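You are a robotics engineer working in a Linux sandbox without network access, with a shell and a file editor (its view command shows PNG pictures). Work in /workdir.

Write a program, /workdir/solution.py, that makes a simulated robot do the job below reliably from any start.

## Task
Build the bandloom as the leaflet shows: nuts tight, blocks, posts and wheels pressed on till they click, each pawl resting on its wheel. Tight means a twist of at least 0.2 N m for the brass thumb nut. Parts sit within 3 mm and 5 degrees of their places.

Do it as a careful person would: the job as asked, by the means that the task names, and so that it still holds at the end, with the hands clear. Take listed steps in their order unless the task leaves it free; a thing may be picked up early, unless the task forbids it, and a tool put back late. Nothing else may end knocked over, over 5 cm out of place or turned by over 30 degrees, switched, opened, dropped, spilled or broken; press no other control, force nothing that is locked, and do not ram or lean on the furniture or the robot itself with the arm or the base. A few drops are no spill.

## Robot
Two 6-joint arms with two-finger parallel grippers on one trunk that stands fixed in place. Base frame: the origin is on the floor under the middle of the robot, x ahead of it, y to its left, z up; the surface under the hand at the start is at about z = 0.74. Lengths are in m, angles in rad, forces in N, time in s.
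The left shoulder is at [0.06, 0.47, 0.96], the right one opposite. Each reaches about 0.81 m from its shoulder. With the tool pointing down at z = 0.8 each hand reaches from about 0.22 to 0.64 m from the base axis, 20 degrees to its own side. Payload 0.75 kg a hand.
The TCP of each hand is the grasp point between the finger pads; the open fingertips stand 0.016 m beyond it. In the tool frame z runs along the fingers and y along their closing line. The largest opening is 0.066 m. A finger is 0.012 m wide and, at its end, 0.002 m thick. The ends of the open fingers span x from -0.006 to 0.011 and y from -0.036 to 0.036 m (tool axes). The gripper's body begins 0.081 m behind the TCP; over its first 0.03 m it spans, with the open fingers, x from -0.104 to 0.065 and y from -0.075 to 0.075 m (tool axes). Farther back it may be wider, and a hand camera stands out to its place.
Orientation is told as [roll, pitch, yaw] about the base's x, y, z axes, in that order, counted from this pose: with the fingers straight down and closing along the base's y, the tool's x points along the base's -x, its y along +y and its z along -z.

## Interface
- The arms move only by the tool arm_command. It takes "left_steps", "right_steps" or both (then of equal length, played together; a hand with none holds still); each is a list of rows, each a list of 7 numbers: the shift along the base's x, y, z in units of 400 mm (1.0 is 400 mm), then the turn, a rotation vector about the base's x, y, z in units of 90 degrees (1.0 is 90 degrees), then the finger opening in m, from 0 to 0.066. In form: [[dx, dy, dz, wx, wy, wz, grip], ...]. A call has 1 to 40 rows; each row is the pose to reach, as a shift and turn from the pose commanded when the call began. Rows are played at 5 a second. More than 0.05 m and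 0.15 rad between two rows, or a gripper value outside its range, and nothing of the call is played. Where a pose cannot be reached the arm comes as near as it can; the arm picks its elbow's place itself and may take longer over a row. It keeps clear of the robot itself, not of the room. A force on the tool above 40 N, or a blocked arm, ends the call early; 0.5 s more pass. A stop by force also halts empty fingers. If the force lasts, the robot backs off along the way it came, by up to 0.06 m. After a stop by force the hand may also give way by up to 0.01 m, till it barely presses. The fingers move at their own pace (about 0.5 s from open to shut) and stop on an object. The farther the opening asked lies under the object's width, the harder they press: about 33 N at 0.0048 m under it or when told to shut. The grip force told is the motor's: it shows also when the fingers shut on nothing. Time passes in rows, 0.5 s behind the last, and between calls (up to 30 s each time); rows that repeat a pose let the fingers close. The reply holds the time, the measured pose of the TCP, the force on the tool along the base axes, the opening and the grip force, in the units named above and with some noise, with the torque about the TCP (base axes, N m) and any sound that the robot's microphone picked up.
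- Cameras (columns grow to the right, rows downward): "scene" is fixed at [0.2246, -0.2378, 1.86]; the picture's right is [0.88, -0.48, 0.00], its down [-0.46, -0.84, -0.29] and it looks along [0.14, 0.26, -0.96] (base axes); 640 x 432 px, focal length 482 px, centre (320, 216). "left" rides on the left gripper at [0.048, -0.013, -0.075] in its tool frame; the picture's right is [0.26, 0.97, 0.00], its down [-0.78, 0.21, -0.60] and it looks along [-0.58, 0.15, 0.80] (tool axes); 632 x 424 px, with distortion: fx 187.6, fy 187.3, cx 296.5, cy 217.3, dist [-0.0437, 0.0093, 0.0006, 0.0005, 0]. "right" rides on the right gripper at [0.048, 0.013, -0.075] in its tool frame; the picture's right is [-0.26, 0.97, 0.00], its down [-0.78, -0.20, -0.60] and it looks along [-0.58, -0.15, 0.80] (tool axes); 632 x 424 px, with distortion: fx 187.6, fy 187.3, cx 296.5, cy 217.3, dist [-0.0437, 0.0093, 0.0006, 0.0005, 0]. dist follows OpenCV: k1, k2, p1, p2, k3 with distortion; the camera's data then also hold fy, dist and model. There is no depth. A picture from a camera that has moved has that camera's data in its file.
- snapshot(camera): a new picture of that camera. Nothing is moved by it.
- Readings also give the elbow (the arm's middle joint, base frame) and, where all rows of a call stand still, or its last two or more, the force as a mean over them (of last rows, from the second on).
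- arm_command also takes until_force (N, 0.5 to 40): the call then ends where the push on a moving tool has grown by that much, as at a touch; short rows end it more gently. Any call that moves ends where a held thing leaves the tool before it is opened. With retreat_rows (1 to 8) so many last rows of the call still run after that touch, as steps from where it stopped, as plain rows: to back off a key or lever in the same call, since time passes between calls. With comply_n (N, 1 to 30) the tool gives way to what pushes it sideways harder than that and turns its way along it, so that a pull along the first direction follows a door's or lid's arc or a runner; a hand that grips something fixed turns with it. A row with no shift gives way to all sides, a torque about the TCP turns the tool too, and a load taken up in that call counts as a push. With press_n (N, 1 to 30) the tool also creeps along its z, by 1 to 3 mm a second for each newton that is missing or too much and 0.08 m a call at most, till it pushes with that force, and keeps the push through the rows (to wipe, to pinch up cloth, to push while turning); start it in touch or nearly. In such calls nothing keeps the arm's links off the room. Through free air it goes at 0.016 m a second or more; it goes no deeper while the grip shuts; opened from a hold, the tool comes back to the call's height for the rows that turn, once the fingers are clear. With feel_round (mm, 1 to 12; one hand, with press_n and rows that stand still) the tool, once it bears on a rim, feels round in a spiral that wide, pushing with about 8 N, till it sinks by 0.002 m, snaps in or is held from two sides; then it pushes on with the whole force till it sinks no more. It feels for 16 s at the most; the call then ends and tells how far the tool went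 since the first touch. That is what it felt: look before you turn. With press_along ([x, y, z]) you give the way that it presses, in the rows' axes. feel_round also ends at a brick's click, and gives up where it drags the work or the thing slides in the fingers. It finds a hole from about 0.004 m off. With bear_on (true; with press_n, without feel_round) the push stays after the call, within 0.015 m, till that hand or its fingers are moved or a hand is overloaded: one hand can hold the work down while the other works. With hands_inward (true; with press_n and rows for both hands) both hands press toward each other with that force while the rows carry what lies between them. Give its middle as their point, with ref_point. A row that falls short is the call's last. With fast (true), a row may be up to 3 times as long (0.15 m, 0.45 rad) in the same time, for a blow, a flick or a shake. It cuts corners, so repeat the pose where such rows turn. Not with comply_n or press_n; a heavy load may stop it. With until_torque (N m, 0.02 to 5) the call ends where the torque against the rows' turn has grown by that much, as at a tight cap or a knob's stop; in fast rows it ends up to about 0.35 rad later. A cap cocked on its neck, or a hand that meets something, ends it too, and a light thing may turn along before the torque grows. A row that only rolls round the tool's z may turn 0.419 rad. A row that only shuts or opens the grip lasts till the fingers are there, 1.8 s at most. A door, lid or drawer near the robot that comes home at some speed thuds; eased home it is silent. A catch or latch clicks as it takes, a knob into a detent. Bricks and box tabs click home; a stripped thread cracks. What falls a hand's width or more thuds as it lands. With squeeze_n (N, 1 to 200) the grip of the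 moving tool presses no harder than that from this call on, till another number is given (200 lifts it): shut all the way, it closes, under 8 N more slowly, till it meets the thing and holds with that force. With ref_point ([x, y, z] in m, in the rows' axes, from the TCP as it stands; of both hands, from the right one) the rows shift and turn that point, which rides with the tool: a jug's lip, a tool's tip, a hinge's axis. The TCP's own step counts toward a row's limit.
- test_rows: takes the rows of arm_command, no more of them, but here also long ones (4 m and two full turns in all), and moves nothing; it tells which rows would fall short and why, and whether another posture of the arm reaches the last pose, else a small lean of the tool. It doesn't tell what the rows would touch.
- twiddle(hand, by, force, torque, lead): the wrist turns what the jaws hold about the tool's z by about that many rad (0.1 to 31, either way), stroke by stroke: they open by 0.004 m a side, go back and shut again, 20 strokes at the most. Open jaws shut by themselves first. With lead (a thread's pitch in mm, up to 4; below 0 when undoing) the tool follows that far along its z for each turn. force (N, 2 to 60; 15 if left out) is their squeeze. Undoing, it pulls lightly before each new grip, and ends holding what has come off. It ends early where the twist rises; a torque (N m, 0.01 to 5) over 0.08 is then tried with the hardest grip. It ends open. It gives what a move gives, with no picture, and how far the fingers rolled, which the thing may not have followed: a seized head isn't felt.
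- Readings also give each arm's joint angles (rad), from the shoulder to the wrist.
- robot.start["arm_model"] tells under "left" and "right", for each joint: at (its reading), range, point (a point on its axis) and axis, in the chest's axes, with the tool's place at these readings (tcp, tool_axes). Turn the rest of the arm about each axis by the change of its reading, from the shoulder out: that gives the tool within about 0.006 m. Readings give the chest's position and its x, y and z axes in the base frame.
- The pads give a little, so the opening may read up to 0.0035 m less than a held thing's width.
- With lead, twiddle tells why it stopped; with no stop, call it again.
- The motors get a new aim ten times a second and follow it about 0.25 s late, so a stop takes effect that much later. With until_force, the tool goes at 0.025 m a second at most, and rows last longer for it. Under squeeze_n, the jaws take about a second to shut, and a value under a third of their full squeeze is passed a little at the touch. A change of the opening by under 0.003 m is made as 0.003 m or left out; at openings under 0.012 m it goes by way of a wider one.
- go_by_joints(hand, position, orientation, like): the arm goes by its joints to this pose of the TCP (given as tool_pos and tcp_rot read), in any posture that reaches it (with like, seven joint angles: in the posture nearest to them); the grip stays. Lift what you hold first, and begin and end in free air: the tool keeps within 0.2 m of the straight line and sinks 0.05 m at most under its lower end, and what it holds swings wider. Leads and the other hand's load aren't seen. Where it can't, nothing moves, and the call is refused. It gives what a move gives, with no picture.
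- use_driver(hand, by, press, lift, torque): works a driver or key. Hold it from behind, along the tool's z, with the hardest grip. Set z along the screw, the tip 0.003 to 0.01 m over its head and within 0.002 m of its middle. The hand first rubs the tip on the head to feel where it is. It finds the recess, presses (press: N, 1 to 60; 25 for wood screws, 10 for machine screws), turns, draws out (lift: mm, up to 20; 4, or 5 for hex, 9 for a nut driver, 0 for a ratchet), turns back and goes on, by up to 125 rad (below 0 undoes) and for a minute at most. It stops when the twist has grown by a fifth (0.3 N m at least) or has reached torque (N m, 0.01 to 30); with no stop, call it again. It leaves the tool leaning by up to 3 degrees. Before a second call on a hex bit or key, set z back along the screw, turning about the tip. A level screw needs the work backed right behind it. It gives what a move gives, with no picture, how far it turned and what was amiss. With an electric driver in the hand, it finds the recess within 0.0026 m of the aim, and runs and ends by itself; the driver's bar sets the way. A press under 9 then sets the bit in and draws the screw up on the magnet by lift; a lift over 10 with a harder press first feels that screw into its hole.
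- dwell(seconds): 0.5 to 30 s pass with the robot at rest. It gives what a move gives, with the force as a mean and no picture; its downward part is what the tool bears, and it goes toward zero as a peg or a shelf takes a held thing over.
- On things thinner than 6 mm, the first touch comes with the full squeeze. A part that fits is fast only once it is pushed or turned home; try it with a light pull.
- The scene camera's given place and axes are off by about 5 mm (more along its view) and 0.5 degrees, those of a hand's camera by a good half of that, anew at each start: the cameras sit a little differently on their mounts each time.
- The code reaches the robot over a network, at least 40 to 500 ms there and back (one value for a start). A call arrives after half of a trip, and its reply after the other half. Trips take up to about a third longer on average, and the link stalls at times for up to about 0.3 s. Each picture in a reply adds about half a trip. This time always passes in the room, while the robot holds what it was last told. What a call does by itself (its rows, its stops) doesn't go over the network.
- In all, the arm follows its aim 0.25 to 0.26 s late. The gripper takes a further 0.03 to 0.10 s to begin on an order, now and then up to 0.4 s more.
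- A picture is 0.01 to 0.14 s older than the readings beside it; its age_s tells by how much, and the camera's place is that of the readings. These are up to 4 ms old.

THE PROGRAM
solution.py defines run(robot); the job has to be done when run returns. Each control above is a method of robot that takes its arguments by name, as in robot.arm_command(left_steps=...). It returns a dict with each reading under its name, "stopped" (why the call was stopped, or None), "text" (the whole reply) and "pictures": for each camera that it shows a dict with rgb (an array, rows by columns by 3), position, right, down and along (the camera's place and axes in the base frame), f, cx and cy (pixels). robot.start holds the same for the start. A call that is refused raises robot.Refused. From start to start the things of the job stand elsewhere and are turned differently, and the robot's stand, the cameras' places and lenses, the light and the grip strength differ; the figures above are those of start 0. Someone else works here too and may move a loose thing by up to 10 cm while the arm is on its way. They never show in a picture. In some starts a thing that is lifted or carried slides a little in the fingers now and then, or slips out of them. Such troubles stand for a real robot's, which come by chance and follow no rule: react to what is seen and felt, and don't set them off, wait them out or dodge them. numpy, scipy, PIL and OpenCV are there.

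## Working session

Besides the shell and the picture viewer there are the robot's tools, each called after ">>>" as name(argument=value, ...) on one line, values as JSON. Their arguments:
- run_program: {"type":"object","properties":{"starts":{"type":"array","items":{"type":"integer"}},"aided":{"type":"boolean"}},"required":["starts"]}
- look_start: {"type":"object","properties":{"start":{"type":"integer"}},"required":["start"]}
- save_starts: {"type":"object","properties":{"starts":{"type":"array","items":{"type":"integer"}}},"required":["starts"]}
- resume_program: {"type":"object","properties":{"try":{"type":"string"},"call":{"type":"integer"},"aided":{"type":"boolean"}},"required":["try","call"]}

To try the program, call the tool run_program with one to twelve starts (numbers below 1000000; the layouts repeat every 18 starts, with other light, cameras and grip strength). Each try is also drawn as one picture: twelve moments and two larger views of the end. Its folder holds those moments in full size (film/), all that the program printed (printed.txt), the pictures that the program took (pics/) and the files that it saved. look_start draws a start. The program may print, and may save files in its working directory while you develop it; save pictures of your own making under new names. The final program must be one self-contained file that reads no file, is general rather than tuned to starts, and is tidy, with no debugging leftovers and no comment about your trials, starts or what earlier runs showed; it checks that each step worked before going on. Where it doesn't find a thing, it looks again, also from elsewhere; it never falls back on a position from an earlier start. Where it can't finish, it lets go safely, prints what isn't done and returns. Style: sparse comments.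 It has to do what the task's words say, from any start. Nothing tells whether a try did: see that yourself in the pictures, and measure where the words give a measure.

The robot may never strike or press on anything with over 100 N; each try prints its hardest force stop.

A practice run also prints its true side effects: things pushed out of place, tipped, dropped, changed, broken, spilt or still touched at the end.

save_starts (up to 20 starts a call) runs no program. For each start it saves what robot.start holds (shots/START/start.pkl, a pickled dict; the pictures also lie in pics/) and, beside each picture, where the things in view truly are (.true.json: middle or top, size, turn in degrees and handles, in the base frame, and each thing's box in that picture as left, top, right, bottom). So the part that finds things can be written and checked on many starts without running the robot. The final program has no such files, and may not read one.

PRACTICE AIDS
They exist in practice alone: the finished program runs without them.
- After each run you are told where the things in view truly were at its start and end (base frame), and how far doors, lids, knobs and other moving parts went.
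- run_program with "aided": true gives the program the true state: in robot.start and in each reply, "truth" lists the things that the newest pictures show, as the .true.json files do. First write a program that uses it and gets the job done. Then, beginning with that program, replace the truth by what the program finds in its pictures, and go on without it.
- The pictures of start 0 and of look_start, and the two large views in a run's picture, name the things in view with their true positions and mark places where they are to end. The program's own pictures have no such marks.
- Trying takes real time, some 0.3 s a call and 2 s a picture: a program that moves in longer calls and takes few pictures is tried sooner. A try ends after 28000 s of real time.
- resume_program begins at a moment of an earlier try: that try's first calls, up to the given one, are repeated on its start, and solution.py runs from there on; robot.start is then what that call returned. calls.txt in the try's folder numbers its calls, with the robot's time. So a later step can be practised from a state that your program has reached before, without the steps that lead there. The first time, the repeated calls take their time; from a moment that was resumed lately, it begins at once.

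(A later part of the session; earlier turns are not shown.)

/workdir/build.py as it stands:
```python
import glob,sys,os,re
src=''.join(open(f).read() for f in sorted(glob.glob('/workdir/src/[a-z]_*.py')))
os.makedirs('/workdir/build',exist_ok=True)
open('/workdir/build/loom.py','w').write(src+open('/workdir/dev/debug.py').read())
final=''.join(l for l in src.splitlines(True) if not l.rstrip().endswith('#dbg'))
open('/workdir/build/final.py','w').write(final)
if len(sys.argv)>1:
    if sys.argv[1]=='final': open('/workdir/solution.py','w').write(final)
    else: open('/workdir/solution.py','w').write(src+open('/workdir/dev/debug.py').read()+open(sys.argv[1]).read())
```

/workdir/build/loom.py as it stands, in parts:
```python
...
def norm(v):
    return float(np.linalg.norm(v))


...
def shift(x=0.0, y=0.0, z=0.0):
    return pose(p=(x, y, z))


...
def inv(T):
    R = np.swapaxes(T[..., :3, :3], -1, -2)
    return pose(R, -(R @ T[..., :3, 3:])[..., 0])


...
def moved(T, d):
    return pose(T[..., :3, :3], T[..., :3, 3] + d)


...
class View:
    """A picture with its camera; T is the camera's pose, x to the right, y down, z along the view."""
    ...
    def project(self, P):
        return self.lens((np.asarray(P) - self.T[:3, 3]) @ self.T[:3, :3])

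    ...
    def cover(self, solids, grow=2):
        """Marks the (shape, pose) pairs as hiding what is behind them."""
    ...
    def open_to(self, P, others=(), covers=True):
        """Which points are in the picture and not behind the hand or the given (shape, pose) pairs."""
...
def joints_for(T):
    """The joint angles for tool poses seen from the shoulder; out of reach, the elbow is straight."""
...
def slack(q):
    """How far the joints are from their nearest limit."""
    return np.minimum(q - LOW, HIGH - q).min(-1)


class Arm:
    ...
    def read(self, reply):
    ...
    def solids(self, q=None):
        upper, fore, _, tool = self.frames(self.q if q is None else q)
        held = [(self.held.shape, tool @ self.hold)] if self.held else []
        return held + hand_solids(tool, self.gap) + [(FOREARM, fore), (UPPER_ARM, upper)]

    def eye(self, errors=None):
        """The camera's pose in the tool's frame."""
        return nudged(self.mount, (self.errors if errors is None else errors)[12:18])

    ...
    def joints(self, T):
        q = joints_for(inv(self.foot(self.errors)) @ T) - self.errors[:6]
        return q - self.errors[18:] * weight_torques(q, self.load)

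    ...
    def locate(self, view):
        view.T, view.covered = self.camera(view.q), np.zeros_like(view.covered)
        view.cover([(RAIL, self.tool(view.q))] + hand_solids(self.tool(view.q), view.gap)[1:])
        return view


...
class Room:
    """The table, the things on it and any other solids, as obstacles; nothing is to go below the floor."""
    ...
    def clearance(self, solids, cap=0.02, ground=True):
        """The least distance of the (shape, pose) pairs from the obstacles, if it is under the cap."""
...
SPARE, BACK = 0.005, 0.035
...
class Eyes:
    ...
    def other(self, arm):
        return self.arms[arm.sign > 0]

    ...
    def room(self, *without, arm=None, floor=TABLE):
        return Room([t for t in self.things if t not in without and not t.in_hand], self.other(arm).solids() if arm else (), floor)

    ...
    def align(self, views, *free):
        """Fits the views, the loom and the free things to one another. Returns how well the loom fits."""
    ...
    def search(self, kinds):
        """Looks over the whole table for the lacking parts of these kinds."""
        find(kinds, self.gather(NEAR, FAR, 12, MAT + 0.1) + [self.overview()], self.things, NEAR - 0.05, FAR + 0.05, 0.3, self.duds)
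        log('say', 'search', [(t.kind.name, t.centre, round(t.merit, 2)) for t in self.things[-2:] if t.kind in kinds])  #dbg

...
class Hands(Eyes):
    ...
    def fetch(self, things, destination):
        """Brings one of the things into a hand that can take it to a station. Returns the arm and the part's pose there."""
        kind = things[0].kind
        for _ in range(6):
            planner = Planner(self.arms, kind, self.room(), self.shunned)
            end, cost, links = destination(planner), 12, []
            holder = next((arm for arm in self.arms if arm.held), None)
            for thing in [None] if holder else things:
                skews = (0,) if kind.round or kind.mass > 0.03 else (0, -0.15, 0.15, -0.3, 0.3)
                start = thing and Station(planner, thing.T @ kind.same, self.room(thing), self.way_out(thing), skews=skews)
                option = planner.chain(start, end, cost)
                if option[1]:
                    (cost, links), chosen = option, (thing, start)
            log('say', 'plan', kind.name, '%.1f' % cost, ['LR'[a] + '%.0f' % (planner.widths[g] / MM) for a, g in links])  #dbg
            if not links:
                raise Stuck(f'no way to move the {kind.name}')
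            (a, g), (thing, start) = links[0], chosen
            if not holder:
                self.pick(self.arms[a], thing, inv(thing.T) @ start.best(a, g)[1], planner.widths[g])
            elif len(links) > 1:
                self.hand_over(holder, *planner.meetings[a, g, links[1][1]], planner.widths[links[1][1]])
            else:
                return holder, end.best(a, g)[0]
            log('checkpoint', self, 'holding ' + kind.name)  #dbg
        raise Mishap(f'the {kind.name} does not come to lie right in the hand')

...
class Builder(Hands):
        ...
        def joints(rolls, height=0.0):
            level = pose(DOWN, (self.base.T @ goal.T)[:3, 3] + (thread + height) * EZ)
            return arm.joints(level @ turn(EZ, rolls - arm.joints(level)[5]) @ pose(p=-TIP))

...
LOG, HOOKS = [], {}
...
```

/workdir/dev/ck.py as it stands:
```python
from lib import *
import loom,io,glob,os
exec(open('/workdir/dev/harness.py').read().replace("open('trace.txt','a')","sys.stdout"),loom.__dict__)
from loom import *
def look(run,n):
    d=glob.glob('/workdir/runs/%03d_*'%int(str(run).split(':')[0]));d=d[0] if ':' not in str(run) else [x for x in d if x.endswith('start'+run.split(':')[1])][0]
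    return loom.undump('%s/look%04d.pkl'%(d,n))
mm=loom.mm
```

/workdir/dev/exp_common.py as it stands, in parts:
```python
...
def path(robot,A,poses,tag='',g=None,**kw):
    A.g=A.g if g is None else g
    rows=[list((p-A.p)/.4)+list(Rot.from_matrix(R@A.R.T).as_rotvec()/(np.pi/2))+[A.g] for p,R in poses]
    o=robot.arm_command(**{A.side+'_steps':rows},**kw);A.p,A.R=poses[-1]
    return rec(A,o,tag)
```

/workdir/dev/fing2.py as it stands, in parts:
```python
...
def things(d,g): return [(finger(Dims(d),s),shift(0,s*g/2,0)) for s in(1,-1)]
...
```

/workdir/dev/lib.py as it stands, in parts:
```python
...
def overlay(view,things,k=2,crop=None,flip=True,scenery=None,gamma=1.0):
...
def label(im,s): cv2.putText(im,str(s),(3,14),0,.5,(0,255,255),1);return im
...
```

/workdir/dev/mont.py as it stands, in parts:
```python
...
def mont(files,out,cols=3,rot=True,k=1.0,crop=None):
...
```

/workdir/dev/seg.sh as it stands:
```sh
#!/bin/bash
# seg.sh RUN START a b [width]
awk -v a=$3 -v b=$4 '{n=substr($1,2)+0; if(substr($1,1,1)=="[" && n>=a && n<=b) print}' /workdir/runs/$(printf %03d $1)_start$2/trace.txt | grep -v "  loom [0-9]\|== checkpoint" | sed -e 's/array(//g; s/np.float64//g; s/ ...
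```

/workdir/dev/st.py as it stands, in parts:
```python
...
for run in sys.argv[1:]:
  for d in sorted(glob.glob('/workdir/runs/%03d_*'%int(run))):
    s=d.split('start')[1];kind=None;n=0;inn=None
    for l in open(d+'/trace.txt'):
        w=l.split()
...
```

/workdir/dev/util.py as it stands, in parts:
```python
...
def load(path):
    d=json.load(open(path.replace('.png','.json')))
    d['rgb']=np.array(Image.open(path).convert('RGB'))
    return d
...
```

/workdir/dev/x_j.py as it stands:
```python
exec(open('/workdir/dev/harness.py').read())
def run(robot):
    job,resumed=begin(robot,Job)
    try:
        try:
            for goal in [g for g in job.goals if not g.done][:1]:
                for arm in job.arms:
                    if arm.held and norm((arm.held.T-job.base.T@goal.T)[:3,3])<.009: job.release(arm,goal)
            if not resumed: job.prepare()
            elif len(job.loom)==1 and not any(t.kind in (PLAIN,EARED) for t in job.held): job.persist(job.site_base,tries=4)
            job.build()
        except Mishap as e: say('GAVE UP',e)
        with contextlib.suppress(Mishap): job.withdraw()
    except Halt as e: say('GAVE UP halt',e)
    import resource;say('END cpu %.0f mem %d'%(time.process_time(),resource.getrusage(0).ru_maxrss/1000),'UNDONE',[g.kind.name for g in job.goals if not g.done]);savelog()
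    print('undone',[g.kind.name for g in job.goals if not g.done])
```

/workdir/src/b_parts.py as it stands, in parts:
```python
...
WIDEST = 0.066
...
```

```bash
cd /workdir && python build.py dev/x_j.py && cd dev && ./seg.sh 40 19 590 625 | tail -22; ./seg.sh 40 27 872 882; cat > t_ho.py <<'E'
from ck import *
for run,n in (('40:19',616),('40:20',736),('40:29',616)):
    job,v=look(run,n);giver=[a for a in job.arms if a.held][0];taker=job.other(giver);thing=giver.held
    G=job.trying;T=thing.T@G@shift(z=-BACK);q=taker.joints(T);room=job.room(arm=taker)
    taker.gap=.0114+2*SPARE
    print(run,'slack %.2f'%slack(q),[round(room.clearance([s])*1e3,1) for s in taker.solids(q)],'G',G[:3,3],G[:3,2],G[:3,1],'giver',inv(giver.hold)[:3,3],inv(giver.hold)[:3,2],inv(giver.hold)[:3,1])
    print([round(Room([job.things[0]],[s]).clearance(taker.solids(q)[:1])*1e3,1) for s in giver.solids()])
E
python t_ho.py
```

```text
[591] seen 0.3 -0.3 -0.1 -9.6 -3.1 -3.9 fit 0.75
[593] seen 0.1 0.2 -0.0 14.4 0.7 -1.2 fit 0.65
[597] close right brace miss -0.2 -0.3 0.5 0.4 0.7 1.5 gap 11.0 11.4 33.4
[599] hold -2.5 0.4 -2.7 -0.7 -28.2 -23.4 fit 0.64
[599] plan brace 6.2 ['R11', 'L22', 'R11', 'L11']
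[601] hold -0.3 -0.3 -1.2 11.1 -7.4 -0.1 fit 0.69
[603] across fit 0.78
[608] close left brace miss 0.5 -0.9 0.0 1.3 0.9 -0.4 gap 20.9 21.9 33.1
[613] hold 0.2 0.2 0.6 -18.0 10.6 11.9 fit 0.73
[613] plan brace 4.2 ['L21', 'R11', 'L11']
[616] hold 0.4 0.1 0.4 3.7 -5.0 1.3 fit 0.78
[616] MISHAP no way for the right arm
[618] loom fit 0.70 0.69 -1.1 -0.5 -0.0 -0.2 -0.1 -5.1
[618] plan brace 4.2 ['L21', 'R11', 'L11']
[620] hold -0.9 -0.1 -1.1 6.1 13.9 -4.2 fit 0.74
[620] MISHAP no way for the right arm
[621] aside [ 0.3446 -0.505 ] 61.4 0.46 0.74
[621] plan brace 2.4 ['L21', 'R11']
[624] hold 0.2 -0.0 0.9 -3.4 -8.5 -1.5 fit 0.75
[872] tap -0.4 0.2 11.1 -4.3 -3.3 -2.9 [-0.1 0.7 6.1]
[874] hold 0.8 0.0 0.1 1.4 46.5 -5.0 fit 0.76
[874] spiral -1.2 2.4 11.3 40.3 -9.3 2.0 [11.2 -6.5 0.8]
[875] tap -0.5 0.5 11.0 -8.4 -1.2 -0.6 [-2.5 2.5 4.7]
[876] MISHAP the brace does not go in
[877] aside [0.5525 0.47 ] 23.6 0.65 0.7488582289605912
[877] plan brace 4.4 ['L11', 'R11', 'L11']
[878] ADRIFT left -11.1 -1.5 -2.0 4.8 6.8 -19.4
[880] hold 0.4 -0.1 0.2 -3.5 50.0 -3.9 fit 0.75
[880] MISHAP no way for the right arm
[882] loom fit 0.73 0.73 1.9 1.9 0.0 -0.0 0.0 2.2
[882] plan brace 0.0 ['L11']
40:19 slack 0.53 [20.0, 5.3, 4.0, 20.0, -47.7] G [-0.0574  0.      0.0123] [0.9659 0.     0.2588] [0. 1. 0.] giver [ 0.0044 -0.0063  0.0109] [-0.2493  0.9683 -0.0179] [-0.0161  0.0144  0.9998]
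[20.0, 20.0, 20.0, 20.0, 20.0, 20.0]
40:20 slack 0.57 [20.0, 3.6, 5.7, 20.0, -50.9] G [-0.0574  0.      0.0123] [0.9659 0.     0.2588] [0. 1. 0.] giver [ 0.0033 -0.008   0.0105] [-0.2503  0.9681 -0.0136] [-0.0243  0.0078  0.9997]
[20.0, 20.0, 20.0, 20.0, 20.0, 20.0]
40:29 slack 0.54 [20.0, 3.3, 6.1, 20.0, -50.8] G [-0.0574  0.      0.0123] [0.9659 0.     0.2588] [0. 1. 0.] giver [ 0.0041 -0.0057  0.0114] [-0.2537  0.9673  0.0013] [0.0196 0.0038 0.9998]
[20.0, 20.0, 20.0, 20.0, 20.0, 20.0]
```

```bash
cd /workdir/dev && cat > pr.py <<'E'
# pr.py RUN : per block/post insertion: grasp, last tap, press end, click, sighting
import sys,glob,re
for run in sys.argv[1:]:
  for d in sorted(glob.glob('/workdir/runs/%03d_*'%int(run))):
    L=open(d+'/trace.txt').read().splitlines();plan=None
    for i,l in enumerate(L):
        if ' plan ' in l: plan=l.split('plan ')[1]
        m=re.search(r'inserted (block|post)',l)
        if m:
            tap=next(x for x in L[i::-1] if re.search(' (tap|in) ',x));j=next((k for k in range(i,len(L)) if ' placed ' in L[k] and 'checkpoint' not in L[k]),None)
            if j is None: continue
            P=[x for x in L[i:j] if ' press ' in x];snap=any('snap' in x for x in L[i-25:j] if 'heard' in x and int(x[1:x.index(']')])>int(l[1:l.index(']')])-12)
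            print(d[-11:],l.split()[0],plan[:5],plan.split()[-1],'|',' '.join(tap.split()[2:8]),'| press',' '.join(P[-1].split()[2:6]) if P else '', 'SNAP' if snap else '----','|',' '.join(L[j].split()[2:8]))
E
python pr.py 39 40 | cut -c1-150
```

```text
/039_start0 [820] block ['L13'] | 1.6 0.0 3.1 8.0 -8.5 3.4 | press 26 0.3 -0.9 -1.2 SNAP | -0.7 0.0 0.2 6.5 -38.0 -3.6
/039_start0 [869] block ['L13'] | 0.8 0.1 2.7 4.4 -7.1 -7.1 | press 26 0.5 -0.8 -1.4 SNAP | 0.2 0.2 0.1 5.8 11.4 -3.0
/039_start0 [947] block ['L13'] | 1.2 0.2 1.2 11.6 -12.8 -0.5 | press 26 0.3 -0.3 -1.0 SNAP | -0.2 -0.5 -0.4 -24.2 -39.0 -8.9
/039_start0 [1002] block ['L13'] | -0.2 0.6 3.1 2.7 -3.9 3.3 | press 38 0.2 0.5 -1.3 ---- | 0.9 0.0 0.2 -2.0 17.7 13.4
/039_start0 [1272] post  ['L15'] | 1.1 0.2 2.4 2.3 -2.8 -2.5 | press 18 1.4 -1.1 -1.0 SNAP | -0.5 -0.1 0.3 0.0 9.8 -34.0
/039_start0 [1324] post  ['L15'] | 1.3 -0.0 2.7 2.0 -9.5 3.2 | press 22 0.6 -1.9 -1.3 SNAP | -0.4 -0.1 -0.3 2.3 11.9 0.7
/039_start1 [1812] block ['L27'] | -1.7 2.1 0.2 4.6 1.2 4.7 | press 34 -1.4 0.0 -4.0 SNAP | -0.8 -0.7 -0.5 23.2 13.0 -5.7
/039_start1 [2531] post  ['L27'] | -1.2 -0.7 0.1 8.2 1.1 1.3 | press 6 -2.0 2.6 -0.0 SNAP | -0.3 0.1 -0.2 22.6 1.4 -1.7
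/039_start2 [1412] block ['L13'] | 1.0 -1.6 3.6 3.2 -2.2 -1.7 | press 34 -1.0 -1.7 -1.8 SNAP | -0.5 0.0 0.6 11.9 -28.7 -18.2
/039_start2 [1473] block ['L13'] | 0.4 -1.9 1.5 -6.8 -2.1 -2.3 | press 30 -0.2 -1.1 -3.3 SNAP | 0.6 0.4 0.0 20.8 -3.6 -4.8
/039_start2 [1556] block ['L13'] | -7.1 6.1 23.5 33.6 7.1 4.8 | press 50 -8.4 -1.8 -4.9 ---- | 0.5 -3.2 -0.1 0.8 -28.7 -14.2
/039_start2 [1659] block ['R13'] | -0.0 1.0 3.2 5.4 4.1 2.2 | press 34 -1.0 1.8 -2.3 SNAP | 0.6 0.1 0.0 -8.3 7.8 -21.3
/039_start2 [1863] post  ['L15'] | -1.0 -0.8 3.1 -3.2 5.6 -0.3 | press 22 -0.0 -0.6 -2.0 SNAP | -1.1 0.1 0.1 -3.9 15.4 -13.2
/039_start2 [1907] post  ['L15'] | 1.1 -0.8 0.5 -3.9 -5.8 -1.9 | press 18 -0.4 -1.8 -2.0 SNAP | 0.2 -0.3 -0.0 -1.9 3.7 11.6
/039_start3 [680] block ['L13'] | 0.1 0.3 0.3 3.6 2.8 -3.7 | press 30 1.3 0.5 -2.6 SNAP | 0.2 -0.4 -0.1 -25.9 -34.1 -4.7
/039_start3 [727] block ['L13'] | -0.2 -0.1 3.2 -2.5 0.8 1.8 | press 30 0.4 -1.0 -2.7 SNAP | 0.9 0.0 -0.1 3.5 1.7 3.5
/039_start3 [782] block ['L14'] | 0.9 -1.8 5.3 -1.9 -5.7 1.7 | press 42 -1.1 -2.5 -5.4 SNAP | -0.1 -0.1 -0.1 -0.3 -43.4 -16.5
/039_start3 [839] block ['L13'] | 0.3 1.0 2.2 5.5 -0.4 4.3 | press 30 1.2 -0.4 -1.2 SNAP | 0.4 0.0 0.2 -11.4 37.2 -11.8
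/039_start3 [1153] post  ['L27'] | -0.4 0.6 1.4 3.5 -0.7 2.7 | press 22 -0.6 -1.4 -2.2 SNAP | -0.4 -0.2 -0.0 -7.3 8.3 -8.9
/039_start3 [1200] post  ['L25'] | -0.2 0.1 1.6 0.6 0.7 -1.6 | press 22 -0.4 -0.2 -1.4 SNAP | 0.0 -0.3 -0.4 -8.5 3.7 -5.6
/039_start4 [1207] block ['L13'] | 0.1 -0.9 4.6 -0.3 -0.5 -0.3 | press 30 -0.8 0.4 -2.6 SNAP | -0.1 -0.2 -0.0 9.3 -31.2 9.3
/039_start4 [1258] block ['L13'] | -1.5 -0.3 1.1 -1.4 1.2 -1.2 | press 30 -1.4 0.4 -1.7 SNAP | 0.4 -0.1 -0.0 17.2 9.4 -9.8
/039_start4 [1310] block ['L13'] | -0.6 -0.1 5.5 -0.7 6.2 3.2 | press 42 0.3 -2.2 -4.3 SNAP | 0.3 -0.5 0.2 0.7 40.3 -7.7
/039_start4 [1360] block ['L13'] | -1.4 0.4 3.6 -0.0 9.2 2.9 | press 38 0.2 -0.0 -1.7 ---- | 0.2 1.7 0.2 -63.6 25.6 4.7
/039_start4 [1653] post  ['L25'] | 0.3 -0.5 2.7 3.9 -1.7 2.7 | press 18 0.2 -1.2 -2.2 SNAP | -0.4 -0.2 0.2 -6.1 9.0 -9.4
/039_start4 [1701] post  ['L27'] | -1.3 -0.0 3.6 1.6 0.6 0.9 | press 26 -0.6 -0.0 -3.2 SNAP | 0.1 0.5 -0.0 12.8 1.4 5.4
/039_start5 [1162] block ['L13'] | 0.7 -1.4 4.8 2.1 -5.4 1.9 | press 26 -0.3 0.2 -2.7 SNAP | 0.5 -0.1 0.2 -10.7 25.7 -7.6
/039_start5 [1209] block ['L13'] | 0.1 -0.9 1.0 -8.4 1.7 -2.5 | press 22 -0.3 -1.3 -2.0 SNAP | 0.1 0.6 0.2 39.8 38.8 9.0
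/039_start5 [1257] block ['L13'] | 1.4 -0.2 2.5 5.2 -12.3 0.1 | press 26 -0.9 -1.5 -1.3 SNAP | 0.1 0.0 0.1 3.7 -51.3 6.8
/039_start5 [1308] block ['L13'] | -0.1 0.3 3.5 3.6 -7.2 4.6 | press 30 1.2 -0.2 -0.0 ---- | 0.7 -0.2 0.7 -2.3 30.0 3.1
/039_start5 [1543] post  ['L27'] | 0.0 0.4 0.8 1.6 -3.8 -3.4 | press 34 -0.2 1.0 -1.3 ---- | -0.4 0.3 0.1 -33.8 1.9 5.3
/039_start5 [1605] post  ['L16'] | 1.2 0.3 0.7 2.9 -7.4 -3.0 | press 26 1.2 -0.5 -1.1 SNAP | 1.1 0.2 0.0 6.2 -25.8 2.1
040_start22 [792] block ['L13'] | -0.9 -0.4 3.7 12.7 28.0 -6.5 | press 30 0.9 0.5 -1.7 SNAP | -0.1 -0.1 0.0 3.9 22.0 0.7
040_start22 [839] block ['L13'] | -1.7 0.8 0.3 2.9 3.6 0.7 | press 34 1.0 -2.1 -4.7 SNAP | -0.0 0.2 1.3 7.9 -2.2 26.8
040_start22 [894] block ['L13'] | 0.9 -1.4 7.5 -3.1 -7.8 -3.7 | press 50 -1.8 -4.7 -6.6 ---- | -0.2 0.1 1.3 1.7 -29.0 -17.0
040_start22 [968] block ['L13'] | 0.6 -0.1 4.3 19.5 -15.9 -4.4 | press 30 -0.3 -0.9 -3.8 SNAP | 0.2 0.9 1.7 25.0 -34.9 -17.3
040_start22 [1263] post  ['L25'] | -0.2 -0.8 1.7 -15.7 10.8 4.4 | press 18 -0.6 -0.1 -1.3 SNAP | -0.4 -0.8 1.3 -3.2 7.6 9.6
040_start22 [1319] post  ['L26'] | -0.4 -0.5 0.1 12.0 -11.0 3.5 | press 38 1.9 -2.0 -1.3 ---- | -1.1 -0.4 20.0 -12.5 -16.5 12.7
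040_start26 [684] block ['L13'] | 2.2 0.5 5.5 -4.1 -19.6 -17.1 | press 26 -1.5 -0.0 -1.7 SNAP | -0.8 0.4 9.6 -0.6 8.7 -25.8
040_start26 [745] block ['L27'] | 0.4 -0.7 3.5 0.2 6.6 -7.6 | press 34 0.4 -3.1 -6.8 SNAP | 0.2 0.0 0.3 28.1 3.2 46.0
040_start26 [794] block ['L13'] | 1.1 0.1 2.6 11.3 -26.8 0.3 | press 26 -1.2 -0.6 -1.0 SNAP | 0.7 -0.1 1.9 -4.0 -41.9 -18.4
040_start26 [855] block ['R13'] | -0.9 -0.1 -0.4 -1.8 28.4 -18.2 | press 26 1.9 0.9 -1.9 SNAP | 0.5 1.2 6.2 7.0 12.1 -10.1
040_start27 [1131] block ['L13'] | 0.4 0.6 12.7 1.8 -3.8 2.3 | press 26 -3.0 4.9 -10.1 ---- | -0.4 -1.9 -1.3 -43.7 -5.3 -14.4
040_start27 [1254] block ['L27'] | -0.6 -0.8 2.3 -1.7 -1.4 1.7 | press 42 0.5 0.5 -3.4 SNAP | -0.5 1.1 2.2 13.8 0.1 11.1
040_start27 [1295] block ['L27'] | -1.5 -0.6 3.4 2.3 5.7 -0.9 | press 46 -1.4 3.9 -11.2 ---- | -0.2 2.8 0.6 -8.3 -2.5 -9.8
040_start27 [1487] block ['L27'] | -0.1 -0.5 2.5 -0.2 -1.0 -3.0 | press 26 -0.3 -0.2 -3.5 SNAP | -0.6 0.9 2.3 20.5 -0.6 -4.0
040_start27 [1551] block ['L13'] | 0.0 0.1 2.1 11.4 8.9 6.4 | press 26 -2.0 -1.0 -1.5 SNAP | 0.6 0.8 2.5 13.3 4.3 -6.8
040_start27 [1599] block ['L13'] | 0.7 -0.4 2.2 -10.0 -2.7 0.1 | press 30 -1.7 -1.6 -1.5 SNAP | -0.4 1.0 2.9 4.3 -5.8 -17.2
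040_start27 [1928] post  ['L15'] | 0.6 -0.2 3.7 0.2 -8.5 -1.0 | press 18 -0.7 0.4 -1.3 SNAP | 0.5 0.5 -4.2 5.1 61.8 -15.7
040_start27 [1974] post  ['R25'] | 0.2 -0.8 2.1 -52.0 -16.3 -24.3 | press 22 1.7 -2.6 -0.3 SNAP | 0.1 -0.5 0.6 -2.6 -1.5 -27.9
040_start29 [817] block ['L13'] | -0.3 0.1 3.3 -10.8 -21.5 8.1 | press 26 -0.5 -0.9 -1.7 SNAP | -1.0 -0.9 4.5 -9.5 6.2 -3.1
040_start29 [863] block ['L13'] | 1.2 0.5 1.2 14.2 8.3 -9.4 | press 26 -0.9 -0.3 -1.9 SNAP | 0.1 1.4 11.5 -11.9 2.6 22.1
040_start29 [918] block ['L13'] | -1.5 0.6 1.3 -28.7 18.9 -1.5 | press 30 0.2 -2.6 -2.2 SNAP | -0.3 -0.3 0.3 -3.3 22.7 4.3
040_start29 [965] block ['L13'] | 2.1 0.7 3.6 15.1 -24.5 3.3 | press 30 -1.5 0.1 -2.3 SNAP | 0.6 0.3 0.8 42.1 -33.4 -5.7
040_start30 [914] block ['L13'] | -0.9 0.3 6.9 3.4 -0.2 7.2 | press 30 0.9 -1.8 -5.9 SNAP | -0.5 -0.6 1.2 -27.0 30.5 -20.8
040_start30 [967] block ['L27'] | 0.5 0.8 3.7 3.8 -0.5 -2.7 | press 30 0.5 -1.9 -5.7 SNAP | -0.4 0.2 1.2 17.3 -6.0 33.5
040_start30 [1021] block ['L13'] | -1.7 -0.5 3.2 -6.5 15.4 2.3 | press 26 1.9 -0.8 -1.2 SNAP | -0.5 -0.5 1.4 -4.9 26.9 -5.5
040_start30 [1085] block ['R13'] | 1.2 0.5 6.7 -6.9 -56.7 -12.4 | press 30 1.9 0.1 -6.0 SNAP | 0.9 0.3 1.3 28.6 -19.1 -40.9
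040_start33 [786] block ['L27'] | 0.5 -0.5 2.3 -52.8 -5.7 -0.2 | press 26 -0.7 -0.3 -1.3 SNAP | -0.1 -0.5 0.9 -36.7 14.3 16.2
040_start33 [842] block ['L27'] | -2.1 1.2 5.0 7.2 4.6 -0.4 | press 34 1.0 -3.0 -5.8 SNAP | 0.3 2.0 12.7 -24.5 -3.1 -23.8
040_start33 [918] block ['L13'] | -0.8 0.0 1.7 -21.0 22.5 14.1 | press 30 0.2 -1.9 -1.2 SNAP | -0.1 -0.1 -0.0 4.4 30.0 10.8
040_start33 [1045] block ['L13'] | -0.3 -0.4 7.8 2.0 2.0 4.7 | press 38 0.1 -1.3 -6.4 SNAP | 0.0 -0.0 0.1 -17.9 19.8 12.1
040_start33 [1304] post  ['L25'] | 0.0 -0.8 1.4 -20.1 1.9 9.1 | press 22 -0.3 -0.3 -1.1 SNAP | -0.7 -0.5 0.4 -5.1 10.5 20.6
040_start33 [1371] post  ['L27'] | -0.1 -0.2 0.9 16.7 -9.3 2.5 | press 26 -0.9 -1.3 -0.2 ---- | 0.5 0.2 -2.3 7.7 13.1 -92.6
040_start33 [1459] post  ['L15'] | -1.3 0.4 1.5 0.1 11.8 -0.2 | press 10 -1.2 -1.0 -0.6 SNAP | 0.2 -0.2 -0.7 -0.9 -2.8 14.7
```

```bash
cd /workdir/dev && for x in "22 1319 1470" "24 700 905" "30 1340 1540" "35 195 480" "33 1371 1440"; do set -- $x; echo "=== $1"; ./seg.sh 40 $1 $2 $3 150 | grep -v " press \| twist \|loom fit\|>> \| tap \| seen \| close " | tail -32; done
```

```text
=== 22
[1319] hold 0.2 0.3 0.3 -3.6 6.4 -3.8 fit 0.56
[1319] in -0.4 -0.5 0.1 12.0 -11.0 3.5
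[1332] sight 1 0.56
[1332] placed -1.1 -0.4 20.0 -12.5 -16.5 12.7 post
[1343] sight 4 0.50
[1343] placed 0.1 -1.9 -0.3 -3.1 -13.4 5.8 post
[1343] approach left 0.00 [0. 0. 0.] 0 -103 119
[1362] sight 1 0.67
[1362] placed -0.4 -4.1 -2.9 -15.9 1.5 -16.6 post
[1372] sight 4 0.37
[1372] placed -1.2 -0.6 -0.2 16.2 17.1 50.9 post
[1372] MISHAP the post is not in its place
[1373] lost post [0.332 0.1925 0.8384]
[1381] refind post 0.02 0.43 []
[1399] refind post 0.11 0.44 []
[1435] search []
[1467] search []
[1467] MISHAP no post is to be found
=== 24
[706] hold 0.1 -0.2 -0.5 -17.1 -43.0 -28.5 fit 0.64
[706] plan brace 0.0 ['L12']
[708] hold -0.5 0.2 -0.9 -16.8 -39.6 7.1 fit 0.60
[710] hold 0.0 -0.2 0.2 15.1 -8.3 5.2 fit 0.61
[714] hover 0.2 1.9 23.0 4.0 -2.0 6.5
[719] hold -0.5 0.5 -0.0 -20.8 -72.6 25.3 fit 0.65
[719] spiral 1.3 -0.9 10.9 -67.1 -28.0 -15.0 [ 3.4 -1.3 3.3]
[722] hold 0.9 0.2 1.0 -8.9 3.3 -0.7 fit 0.61
[722] spiral 1.0 -3.6 4.3 2.0 -7.3 -0.6 [-5.2 4.6 4.9]
[724] hold 0.5 0.2 0.3 -7.3 -31.4 -2.3 fit 0.61
[724] in 1.1 -3.3 2.3 -35.0 -9.9 2.6
[727] sight 1 0.64
[727] placed 0.2 0.4 -4.7 2.1 -17.5 6.7 brace
[738] sight 4 0.44
[738] placed -0.4 1.6 -2.2 -78.6 -28.8 -6.1 brace
[738] MISHAP the brace is not in its place
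[739] lost brace [0.431 0.1622 0.8033]
[747] refind brace 0.02 0.70 []
[766] refind brace 0.11 0.67 []
[798] search [('brace', [0.2623, 0.6522, 0.7468]), (-0.29))]
[798] plan brace 4.7 ['L22', 'R22', 'L11']
[807] MISHAP the fingers missed the brace
[809] lost brace [0.2636 0.6532 0.7468]
[817] refind brace 0.02 0.40 []
[830] refind brace 0.11 0.40 []
[865] search []
[901] search []
[901] MISHAP no brace is to be found
=== 30
[1392] sight 1 0.42
[1392] placed -0.5 0.5 -1.6 -6.0 -37.0 -6.2 pawl
[1403] sight 4 0.39
[1403] placed -0.4 1.6 -3.6 12.5 -5.2 -22.8 pawl
[1403] MISHAP the pawl is not in its place
[1404] lost pawl [0.3239 0.1775 0.8447]
[1413] refind pawl 0.02 0.36 []
[1430] refind pawl 0.11 0.45 []
[1466] search []
[1500] search []
[1500] MISHAP no pawl is to be found
[1536] search [('pawl', [0.7239, 0.8144, 0.7545]), (-0.25))]
[1536] plan pawl 12.0 []
[1536] aside [0.5376 0.575 ] 158.1 0.20 0.7489341033000104
[1536] plan pawl 12.0 []
[1536] MISHAP the pawl cannot be got at
[1537] plan pawl 12.0 []
[1537] aside [0.5376 0.575 ] 158.1 0.20 0.7489341033000104
[1537] plan pawl 12.0 []
[1537] MISHAP the pawl cannot be got at
[1538] plan pawl 12.0 []
[1538] aside [0.5376 0.575 ] 158.1 0.22 0.7489341033000104
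[1538] plan pawl 12.0 []
[1538] MISHAP the pawl cannot be got at
[1539] plan pawl 12.0 []
[1539] aside [0.5376 0.575 ] 158.1 0.20 0.7489341033000104
[1539] plan pawl 12.0 []
[1539] MISHAP the pawl cannot be got at
[1540] plan pawl 12.0 []
[1540] aside [0.5376 0.575 ] 158.1 0.21 0.7489341033000104
[1540] plan pawl 12.0 []
[1540] MISHAP the pawl cannot be got at
=== 35
[294] placed -0.2 -0.1 7.1 32.5 -6.1 0.0 nut
[294] approach left 0.11 [0 0 0] 0 19 30
[450] sight 1 0.60
[450] placed 0.4 -1.1 2.4 5.3 -26.6 0.0 nut
[453] lost block [ 0.5809 -0.2478 0.7513]
[460] refind block 0.02 0.67 [([ 0.5817, -0.2511, 0.7505]), 1.0)]
[460] lost nut [0.4646 0.1789 0.7841]
[467] refind nut 0.02 0.57 [([0.4639, 0.19 , 0.7832]), 1.0)]
[467] plan nut 12.0 []
[467] MISHAP no way to move the nut
[468] lost nut [0.4639 0.19 0.7832]
[476] refind nut 0.02 0.61 [([0.4634, 0.1903, 0.784 ]), 1.0)]
[476] plan nut 12.0 []
[476] aside [0.3831 0.395 ] 42.5 0.05 0.7488242712834163
[476] plan nut 12.0 []
[476] MISHAP the nut cannot be got at
[477] plan nut 12.0 []
[477] aside [0.3831 0.395 ] 42.8 0.10 0.7488242712834163
[477] plan nut 12.0 []
[477] MISHAP the nut cannot be got at
[478] plan nut 12.0 []
[478] aside [0.3831 0.395 ] 42.8 0.11 0.7488242712834163
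[478] plan nut 12.0 []
[478] MISHAP the nut cannot be got at
[479] plan nut 12.0 []
[479] aside [0.3831 0.395 ] 42.8 0.10 0.7488242712834163
[479] plan nut 12.0 []
[479] MISHAP the nut cannot be got at
[480] plan nut 12.0 []
[480] aside [0.3831 0.395 ] 42.7 0.09 0.7488242712834163
[480] plan nut 12.0 []
[480] MISHAP the nut cannot be got at
=== 33
[1371] hold 1.0 0.2 -0.4 -6.1 9.9 -3.7 fit 0.56
[1371] in -0.1 -0.2 0.9 16.7 -9.3 2.5
[1381] sight 1 0.36
[1381] placed 0.5 0.2 -2.3 7.7 13.1 -92.6 post
[1393] sight 4 0.35
[1393] placed -0.2 -0.1 -0.1 19.6 17.5 -5.1 post
[1393] MISHAP the post is not in its place
[1394] lost post [0.3646 0.2308 0.8375]
[1402] refind post 0.02 0.34 [([0.3238, 0.239 , 0.7605]), (0.11))]
[1402] plan post 4.4 ['L27', 'R31', 'L16']
[1414] hold 0.3 -0.5 -0.6 -4.6 5.6 -3.1 fit 0.62
[1414] plan post 4.3 ['L26', 'R31', 'L16']
[1416] hold 0.2 -0.1 0.0 -2.8 12.0 -4.3 fit 0.65
[1418] across fit 0.66
[1428] hold 0.5 0.3 -2.6 -0.9 14.7 9.0 fit 0.61
[1428] plan post 2.1 ['R30', 'L16']
[1430] hold 0.2 0.2 -0.3 -5.1 -5.3 0.0 fit 0.57
[1432] across fit 0.70
```

```bash
cd /workdir/dev && cat > rv.py <<'E'
# rv.py RUN:start a b [R] : crops round the lost thing in all looks between two calls
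from ck import *
def views_between(run,a,b):
    d=[x for x in glob.glob('/workdir/runs/%03d_*'%int(run.split(':')[0])) if x.endswith('start'+run.split(':')[1])][0]
    ns=sorted(n for n in (int(f[-8:-4]) for f in glob.glob(d+'/look*.pkl')) if a<=n<=b)
    L=[look(run,n) for n in ns];return L[-1][0],[v for _,v in L],ns
def crops(run,a,b,r=.07,p=None,things=lambda job:[],most=4):
    job,views,ns=views_between(run,a,b);p=[t for t in job.things if t.lost][0].centre if p is None else p;ims=[]
    for v,n in list(zip(views,ns))[:most]:
        u=v.project(p);R=r*187/norm(p-v.T[:3,3]);ims.append(label(cv2.resize(overlay(v,things(job),3,(u[0]-R,u[1]-R,u[0]+R,u[1]+R),scenery=job.things,gamma=.75),(330,330)),'%s %d'%(run,n)))
    return ims+[ims[0]*0]*(most-len(ims))
if __name__=='__main__':
    a=sys.argv[1:];mont(sum((crops(a[i],int(a[i+1]),int(a[i+2]),float(os.environ.get('R',.07))) for i in range(0,len(a),3)),[]),'/tmp/a.png',4)
E
python rv.py 40:22 1374 1399 40:24 740 766 40:30 1405 1430 40:35 461 476
```

```text
(no output)
```

View /tmp/a.png

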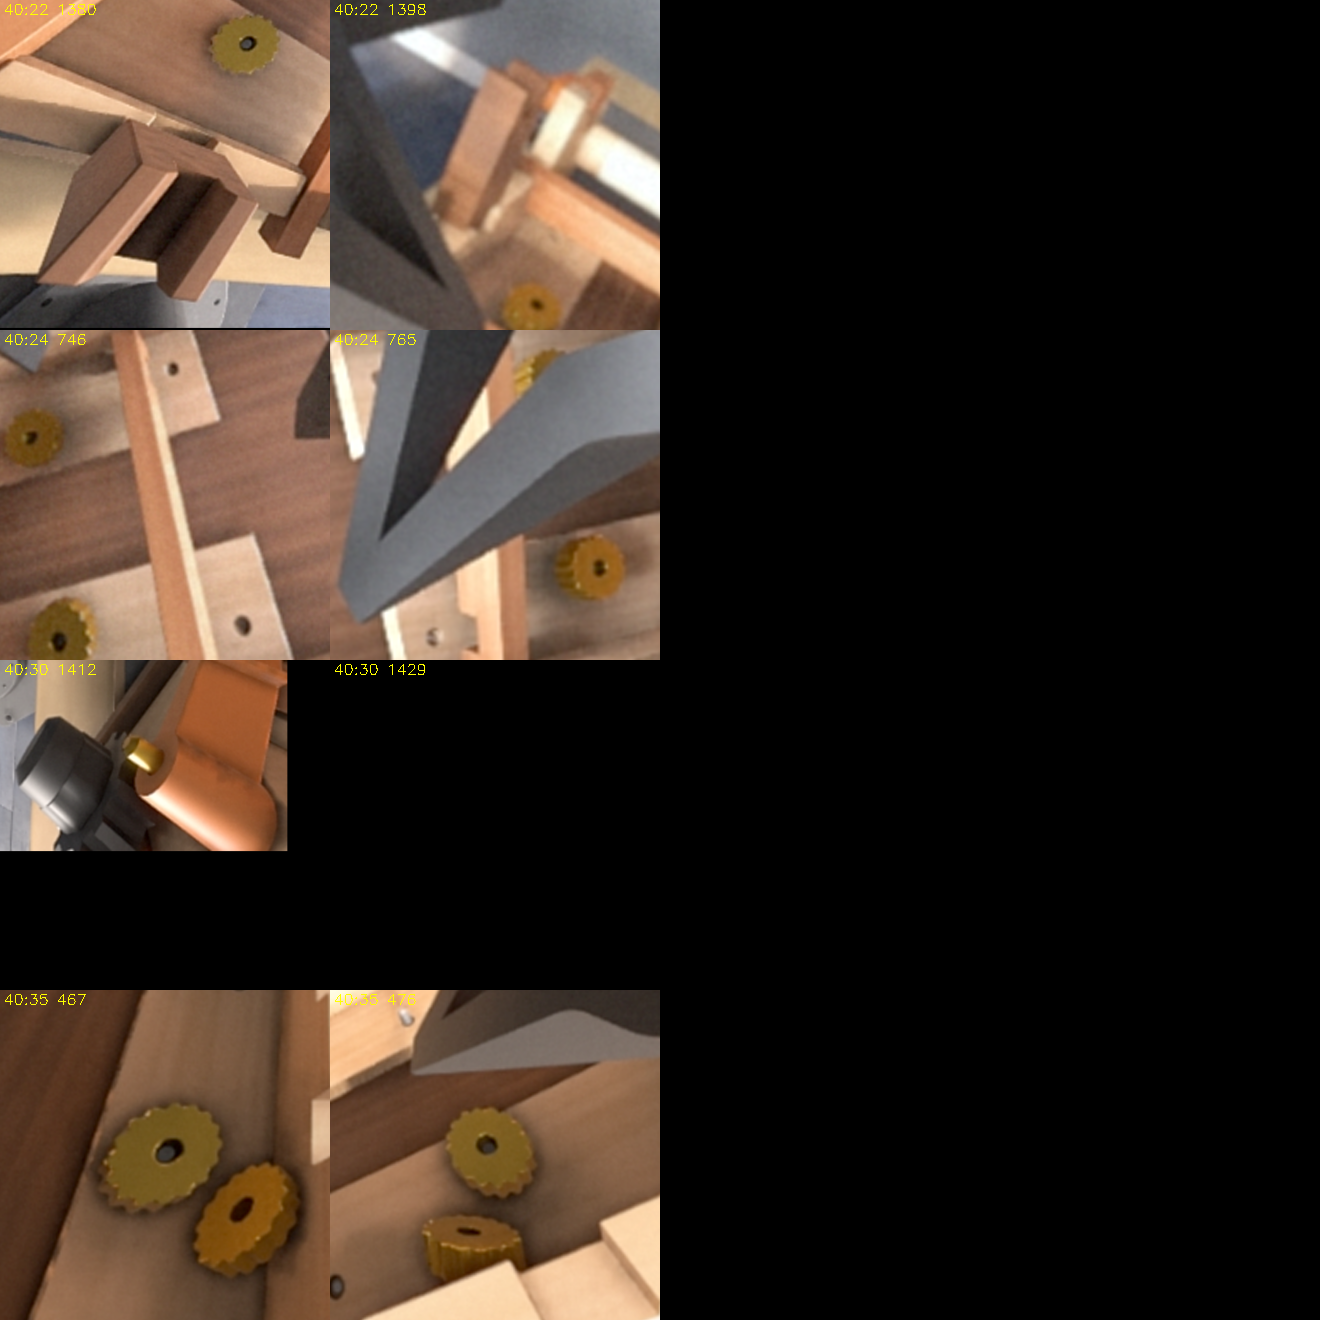

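```bash
cd /workdir/dev && ls ../runs/040_start30/pics | sed -n '560,566p'; cat ../runs/040_start30/pics/$(ls ../runs/040_start30/pics | sed -n '561p') | head -c 600; echo; sed -n '1402,1414p' ../runs/040_start30/calls.txt; ./seg.sh 40 30 1290 1393 150 | grep -v " press \| twist \|loom fit\|>> \| seen \| close " | tail -42
```

```text
479_left.png
481_scene.json
481_scene.png
483_left.json
483_left.png
485_left.json
485_left.png
{"position": [0.3175, -0.5949, 1.5597], "right": [0.9866, -0.1629, 0.0], "down": [-0.1201, -0.7274, -0.6756], "along": [0.1101, 0.6665, -0.7373], "f": 524.9, "cx": 320.0, "cy": 216.0, "age_s": 0.045}
1402 3202.4 s snapshot
1403 3205.0 s arm_command
1404 3206.1 s snapshot
1405 3211.9 s arm_command
1406 3212.2 s snapshot
1407 3221.3 s arm_command
1408 3223.5 s arm_command
1409 3223.8 s snapshot
1410 3228.3 s arm_command
1411 3228.6 s snapshot
1412 3235.1 s arm_command
1413 3236.2 s snapshot
1414 3240.5 s arm_command
[1323] tap -1.1 -15.4 -2.1 -13.9 1.9 7.5 [-2.7 2.9 -0.1]
[1325] hold -0.5 0.2 0.2 1.8 -13.7 -5.8 fit 0.65
[1325] spiral -1.0 -14.9 1.2 -23.8 -4.2 17.8 [-2.7 2.2 -4.1]
[1326] tap 0.2 -12.6 -2.8 -14.1 4.3 -2.1 [-0.1 -2.3 -2.8]
[1327] tap 0.6 -12.2 -2.5 -17.9 2.0 0.7 [-1.3 -0.4 -5.9]
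[1329] hold -0.2 0.1 -0.5 -4.8 -8.4 -5.6 fit 0.61
[1329] spiral -1.1 -9.0 -1.6 -29.2 -7.7 18.2 [-0.5 0. -8.7]
[1330] tap 0.0 -9.9 -2.6 -21.8 5.9 5.5 [-2.1 -0.4 -5.4]
[1332] hold 0.4 0.2 0.1 0.2 8.9 -8.1 fit 0.61
[1336] hover -1.4 -14.7 -1.3 -12.4 0.4 9.1
[1337] tap 0.5 -13.3 -2.7 -14.3 -4.3 8.1 [ 0.1 -2.1 -8.9]
[1339] hold -0.3 0.1 -0.5 -4.3 -11.1 -0.3 fit 0.62
[1339] spiral -0.6 -9.9 -0.7 -30.5 -6.4 25.5 [ -0.3 0.2 -10.5]
[1340] tap 1.7 -9.1 -2.1 -20.6 -0.8 1.0 [-0.5 -1.5 -8.6]
[1342] hold -0.4 0.1 0.1 1.2 -10.0 -3.5 fit 0.63
[1342] spiral -0.5 -8.8 -0.7 -16.8 -1.6 9.7 [ -2.1 -0.8 -10.1]
[1343] tap 0.8 -8.3 -1.7 -19.9 2.2 1.6 [ -1.8 -1.5 -10.9]
[1345] hold 0.3 0.1 -0.0 -4.1 8.7 -1.0 fit 0.63
[1349] hover 1.3 -13.1 0.1 -13.6 -1.0 2.0
[1350] tap 1.7 -12.3 -0.2 -17.1 -2.8 0.9 [-1.5 -0.4 -7.2]
[1352] hold -0.2 0.1 0.1 1.0 -6.6 -2.5 fit 0.61
[1352] spiral 1.7 -8.2 -0.8 -17.3 -1.8 22.0 [-2.8 -3.9 -9.7]
[1353] tap 2.6 -7.4 -0.2 -15.7 -3.8 -3.0 [-1.5 -2.7 -8. ]
[1355] hold -0.3 0.1 0.2 -0.6 -3.8 -0.3 fit 0.62
[1355] spiral 1.6 -6.2 -1.4 -13.0 -4.4 7.1 [-3.9 0.9 -5.4]
[1356] tap 3.0 -5.8 -3.9 -22.5 1.2 -9.8 [ -0.9 -4.7 -10.6]
[1358] hold 0.0 -0.1 -0.3 -0.8 -0.5 4.4 fit 0.63
[1362] hover 0.6 -9.5 2.3 -8.7 1.9 -4.9
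[1363] tap 3.0 -6.0 2.6 -5.4 -4.1 -6.8 [-1.6 -2.7 -6. ]
[1364] tap 2.9 -3.8 0.7 -4.8 -6.4 -12.5 [-2.8 -2.3 -7.3]
[1365] tap 1.1 -2.4 1.0 -3.9 -6.2 -10.5 [-3.5 -1.1 -7.4]
[1366] hold 0.1 0.0 -0.5 -4.4 -10.5 3.8 fit 0.59
[1366] in 0.9 -1.1 1.6 -9.2 -12.9 4.6
[1369] sight 1 0.25
[1369] placed 2.2 -9.6 -0.8 -1.2 -23.2 -3.0 pawl
[1371] ADRIFT left 6.9 8.0 6.7 -10.3 2.4 13.9
[1381] sight 4 0.48
[1381] placed -0.7 -4.3 -2.3 -61.8 -112.1 24.7 pawl
[1381] approach left 0.02 [0. 0. 0.] 93 -111 75
[1389] pinch 25.2 33.3 -1.2 -0.1 -0.9 -3.4 3.8 2.2
[1392] sight 1 0.42
[1392] placed -0.5 0.5 -1.6 -6.0 -37.0 -6.2 pawl
```

```bash
cd /workdir/dev && cat > rb.py <<'E'
# rebuild hand views of a run from its saved pictures
from ck import *
def rundir(run): return [x for x in glob.glob('/workdir/runs/%03d_*'%int(run.split(':')[0])) if x.endswith('start'+run.split(':')[1])][0]
def pictures(run):
    d=rundir(run);calls=[int(l.split()[0]) for l in open(d+'/calls.txt') if l.strip().endswith('snapshot')]
    files=sorted((f for f in glob.glob(d+'/pics/*.png') if not os.path.basename(f).startswith('000')),key=lambda f:int(os.path.basename(f).split('_')[0]))
    return dict(zip(calls,files)),len(calls),len(files)
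def rebuild(run,a,b,at=None):
    d=rundir(run);ns=sorted(int(f[-8:-4]) for f in glob.glob(d+'/look*.pkl'));job,_=look(run,max(n for n in ns if n<=(at or b)))
    views=[]
    for n,f in pictures(run)[0].items():
        if a<=n<=b:
            v=View(load(f));v.n=n
            if 'scene' in f: v.T=job.scene.T;v.cover([s for arm in job.arms for s in arm.solids()])
            else:
                arm=job.arms['right' in os.path.basename(f)];arm.bias=np.eye(4);v.arm,v.gap=arm,WIDEST
                v.q=joints_for(moved(v.T,-arm.shoulder)@inv(arm.mount));arm.locate(v)
            views.append(v)
    H=dict(HOOKS);HOOKS.update(look=lambda *a:0,say=lambda *a:0)
    for v in views:
        if v.arm: job.align([v])
    HOOKS.update(H)
    return job,views
def crops(job,views,p,r,things=(),W=300):
    ims=[]
    for v in views:
        u=v.project(p);R=r*v.f[0]/norm(p-v.T[:3,3])
        if v.open_to(p[None])[0]: ims.append(label(cv2.resize(overlay(v,list(things),3,(u[0]-R,u[1]-R,u[0]+R,u[1]+R),scenery=job.things+[t for t in things if t not in job.things],gamma=.75),(W,W)),v.n))
    return ims
if __name__=='__main__':
    run,a,b=sys.argv[1],int(sys.argv[2]),int(sys.argv[3]);print(pictures(run)[1:])
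    job,views=rebuild(run,a,b);t=[t for t in job.things if t.lost][0]
    mont(crops(job,views,t.centre,float(os.environ.get('R',.05)),[t])[:10],'/tmp/a.png',5)
E
python rb.py 40:30 1370 1430
```

```text
(367, 367)
```

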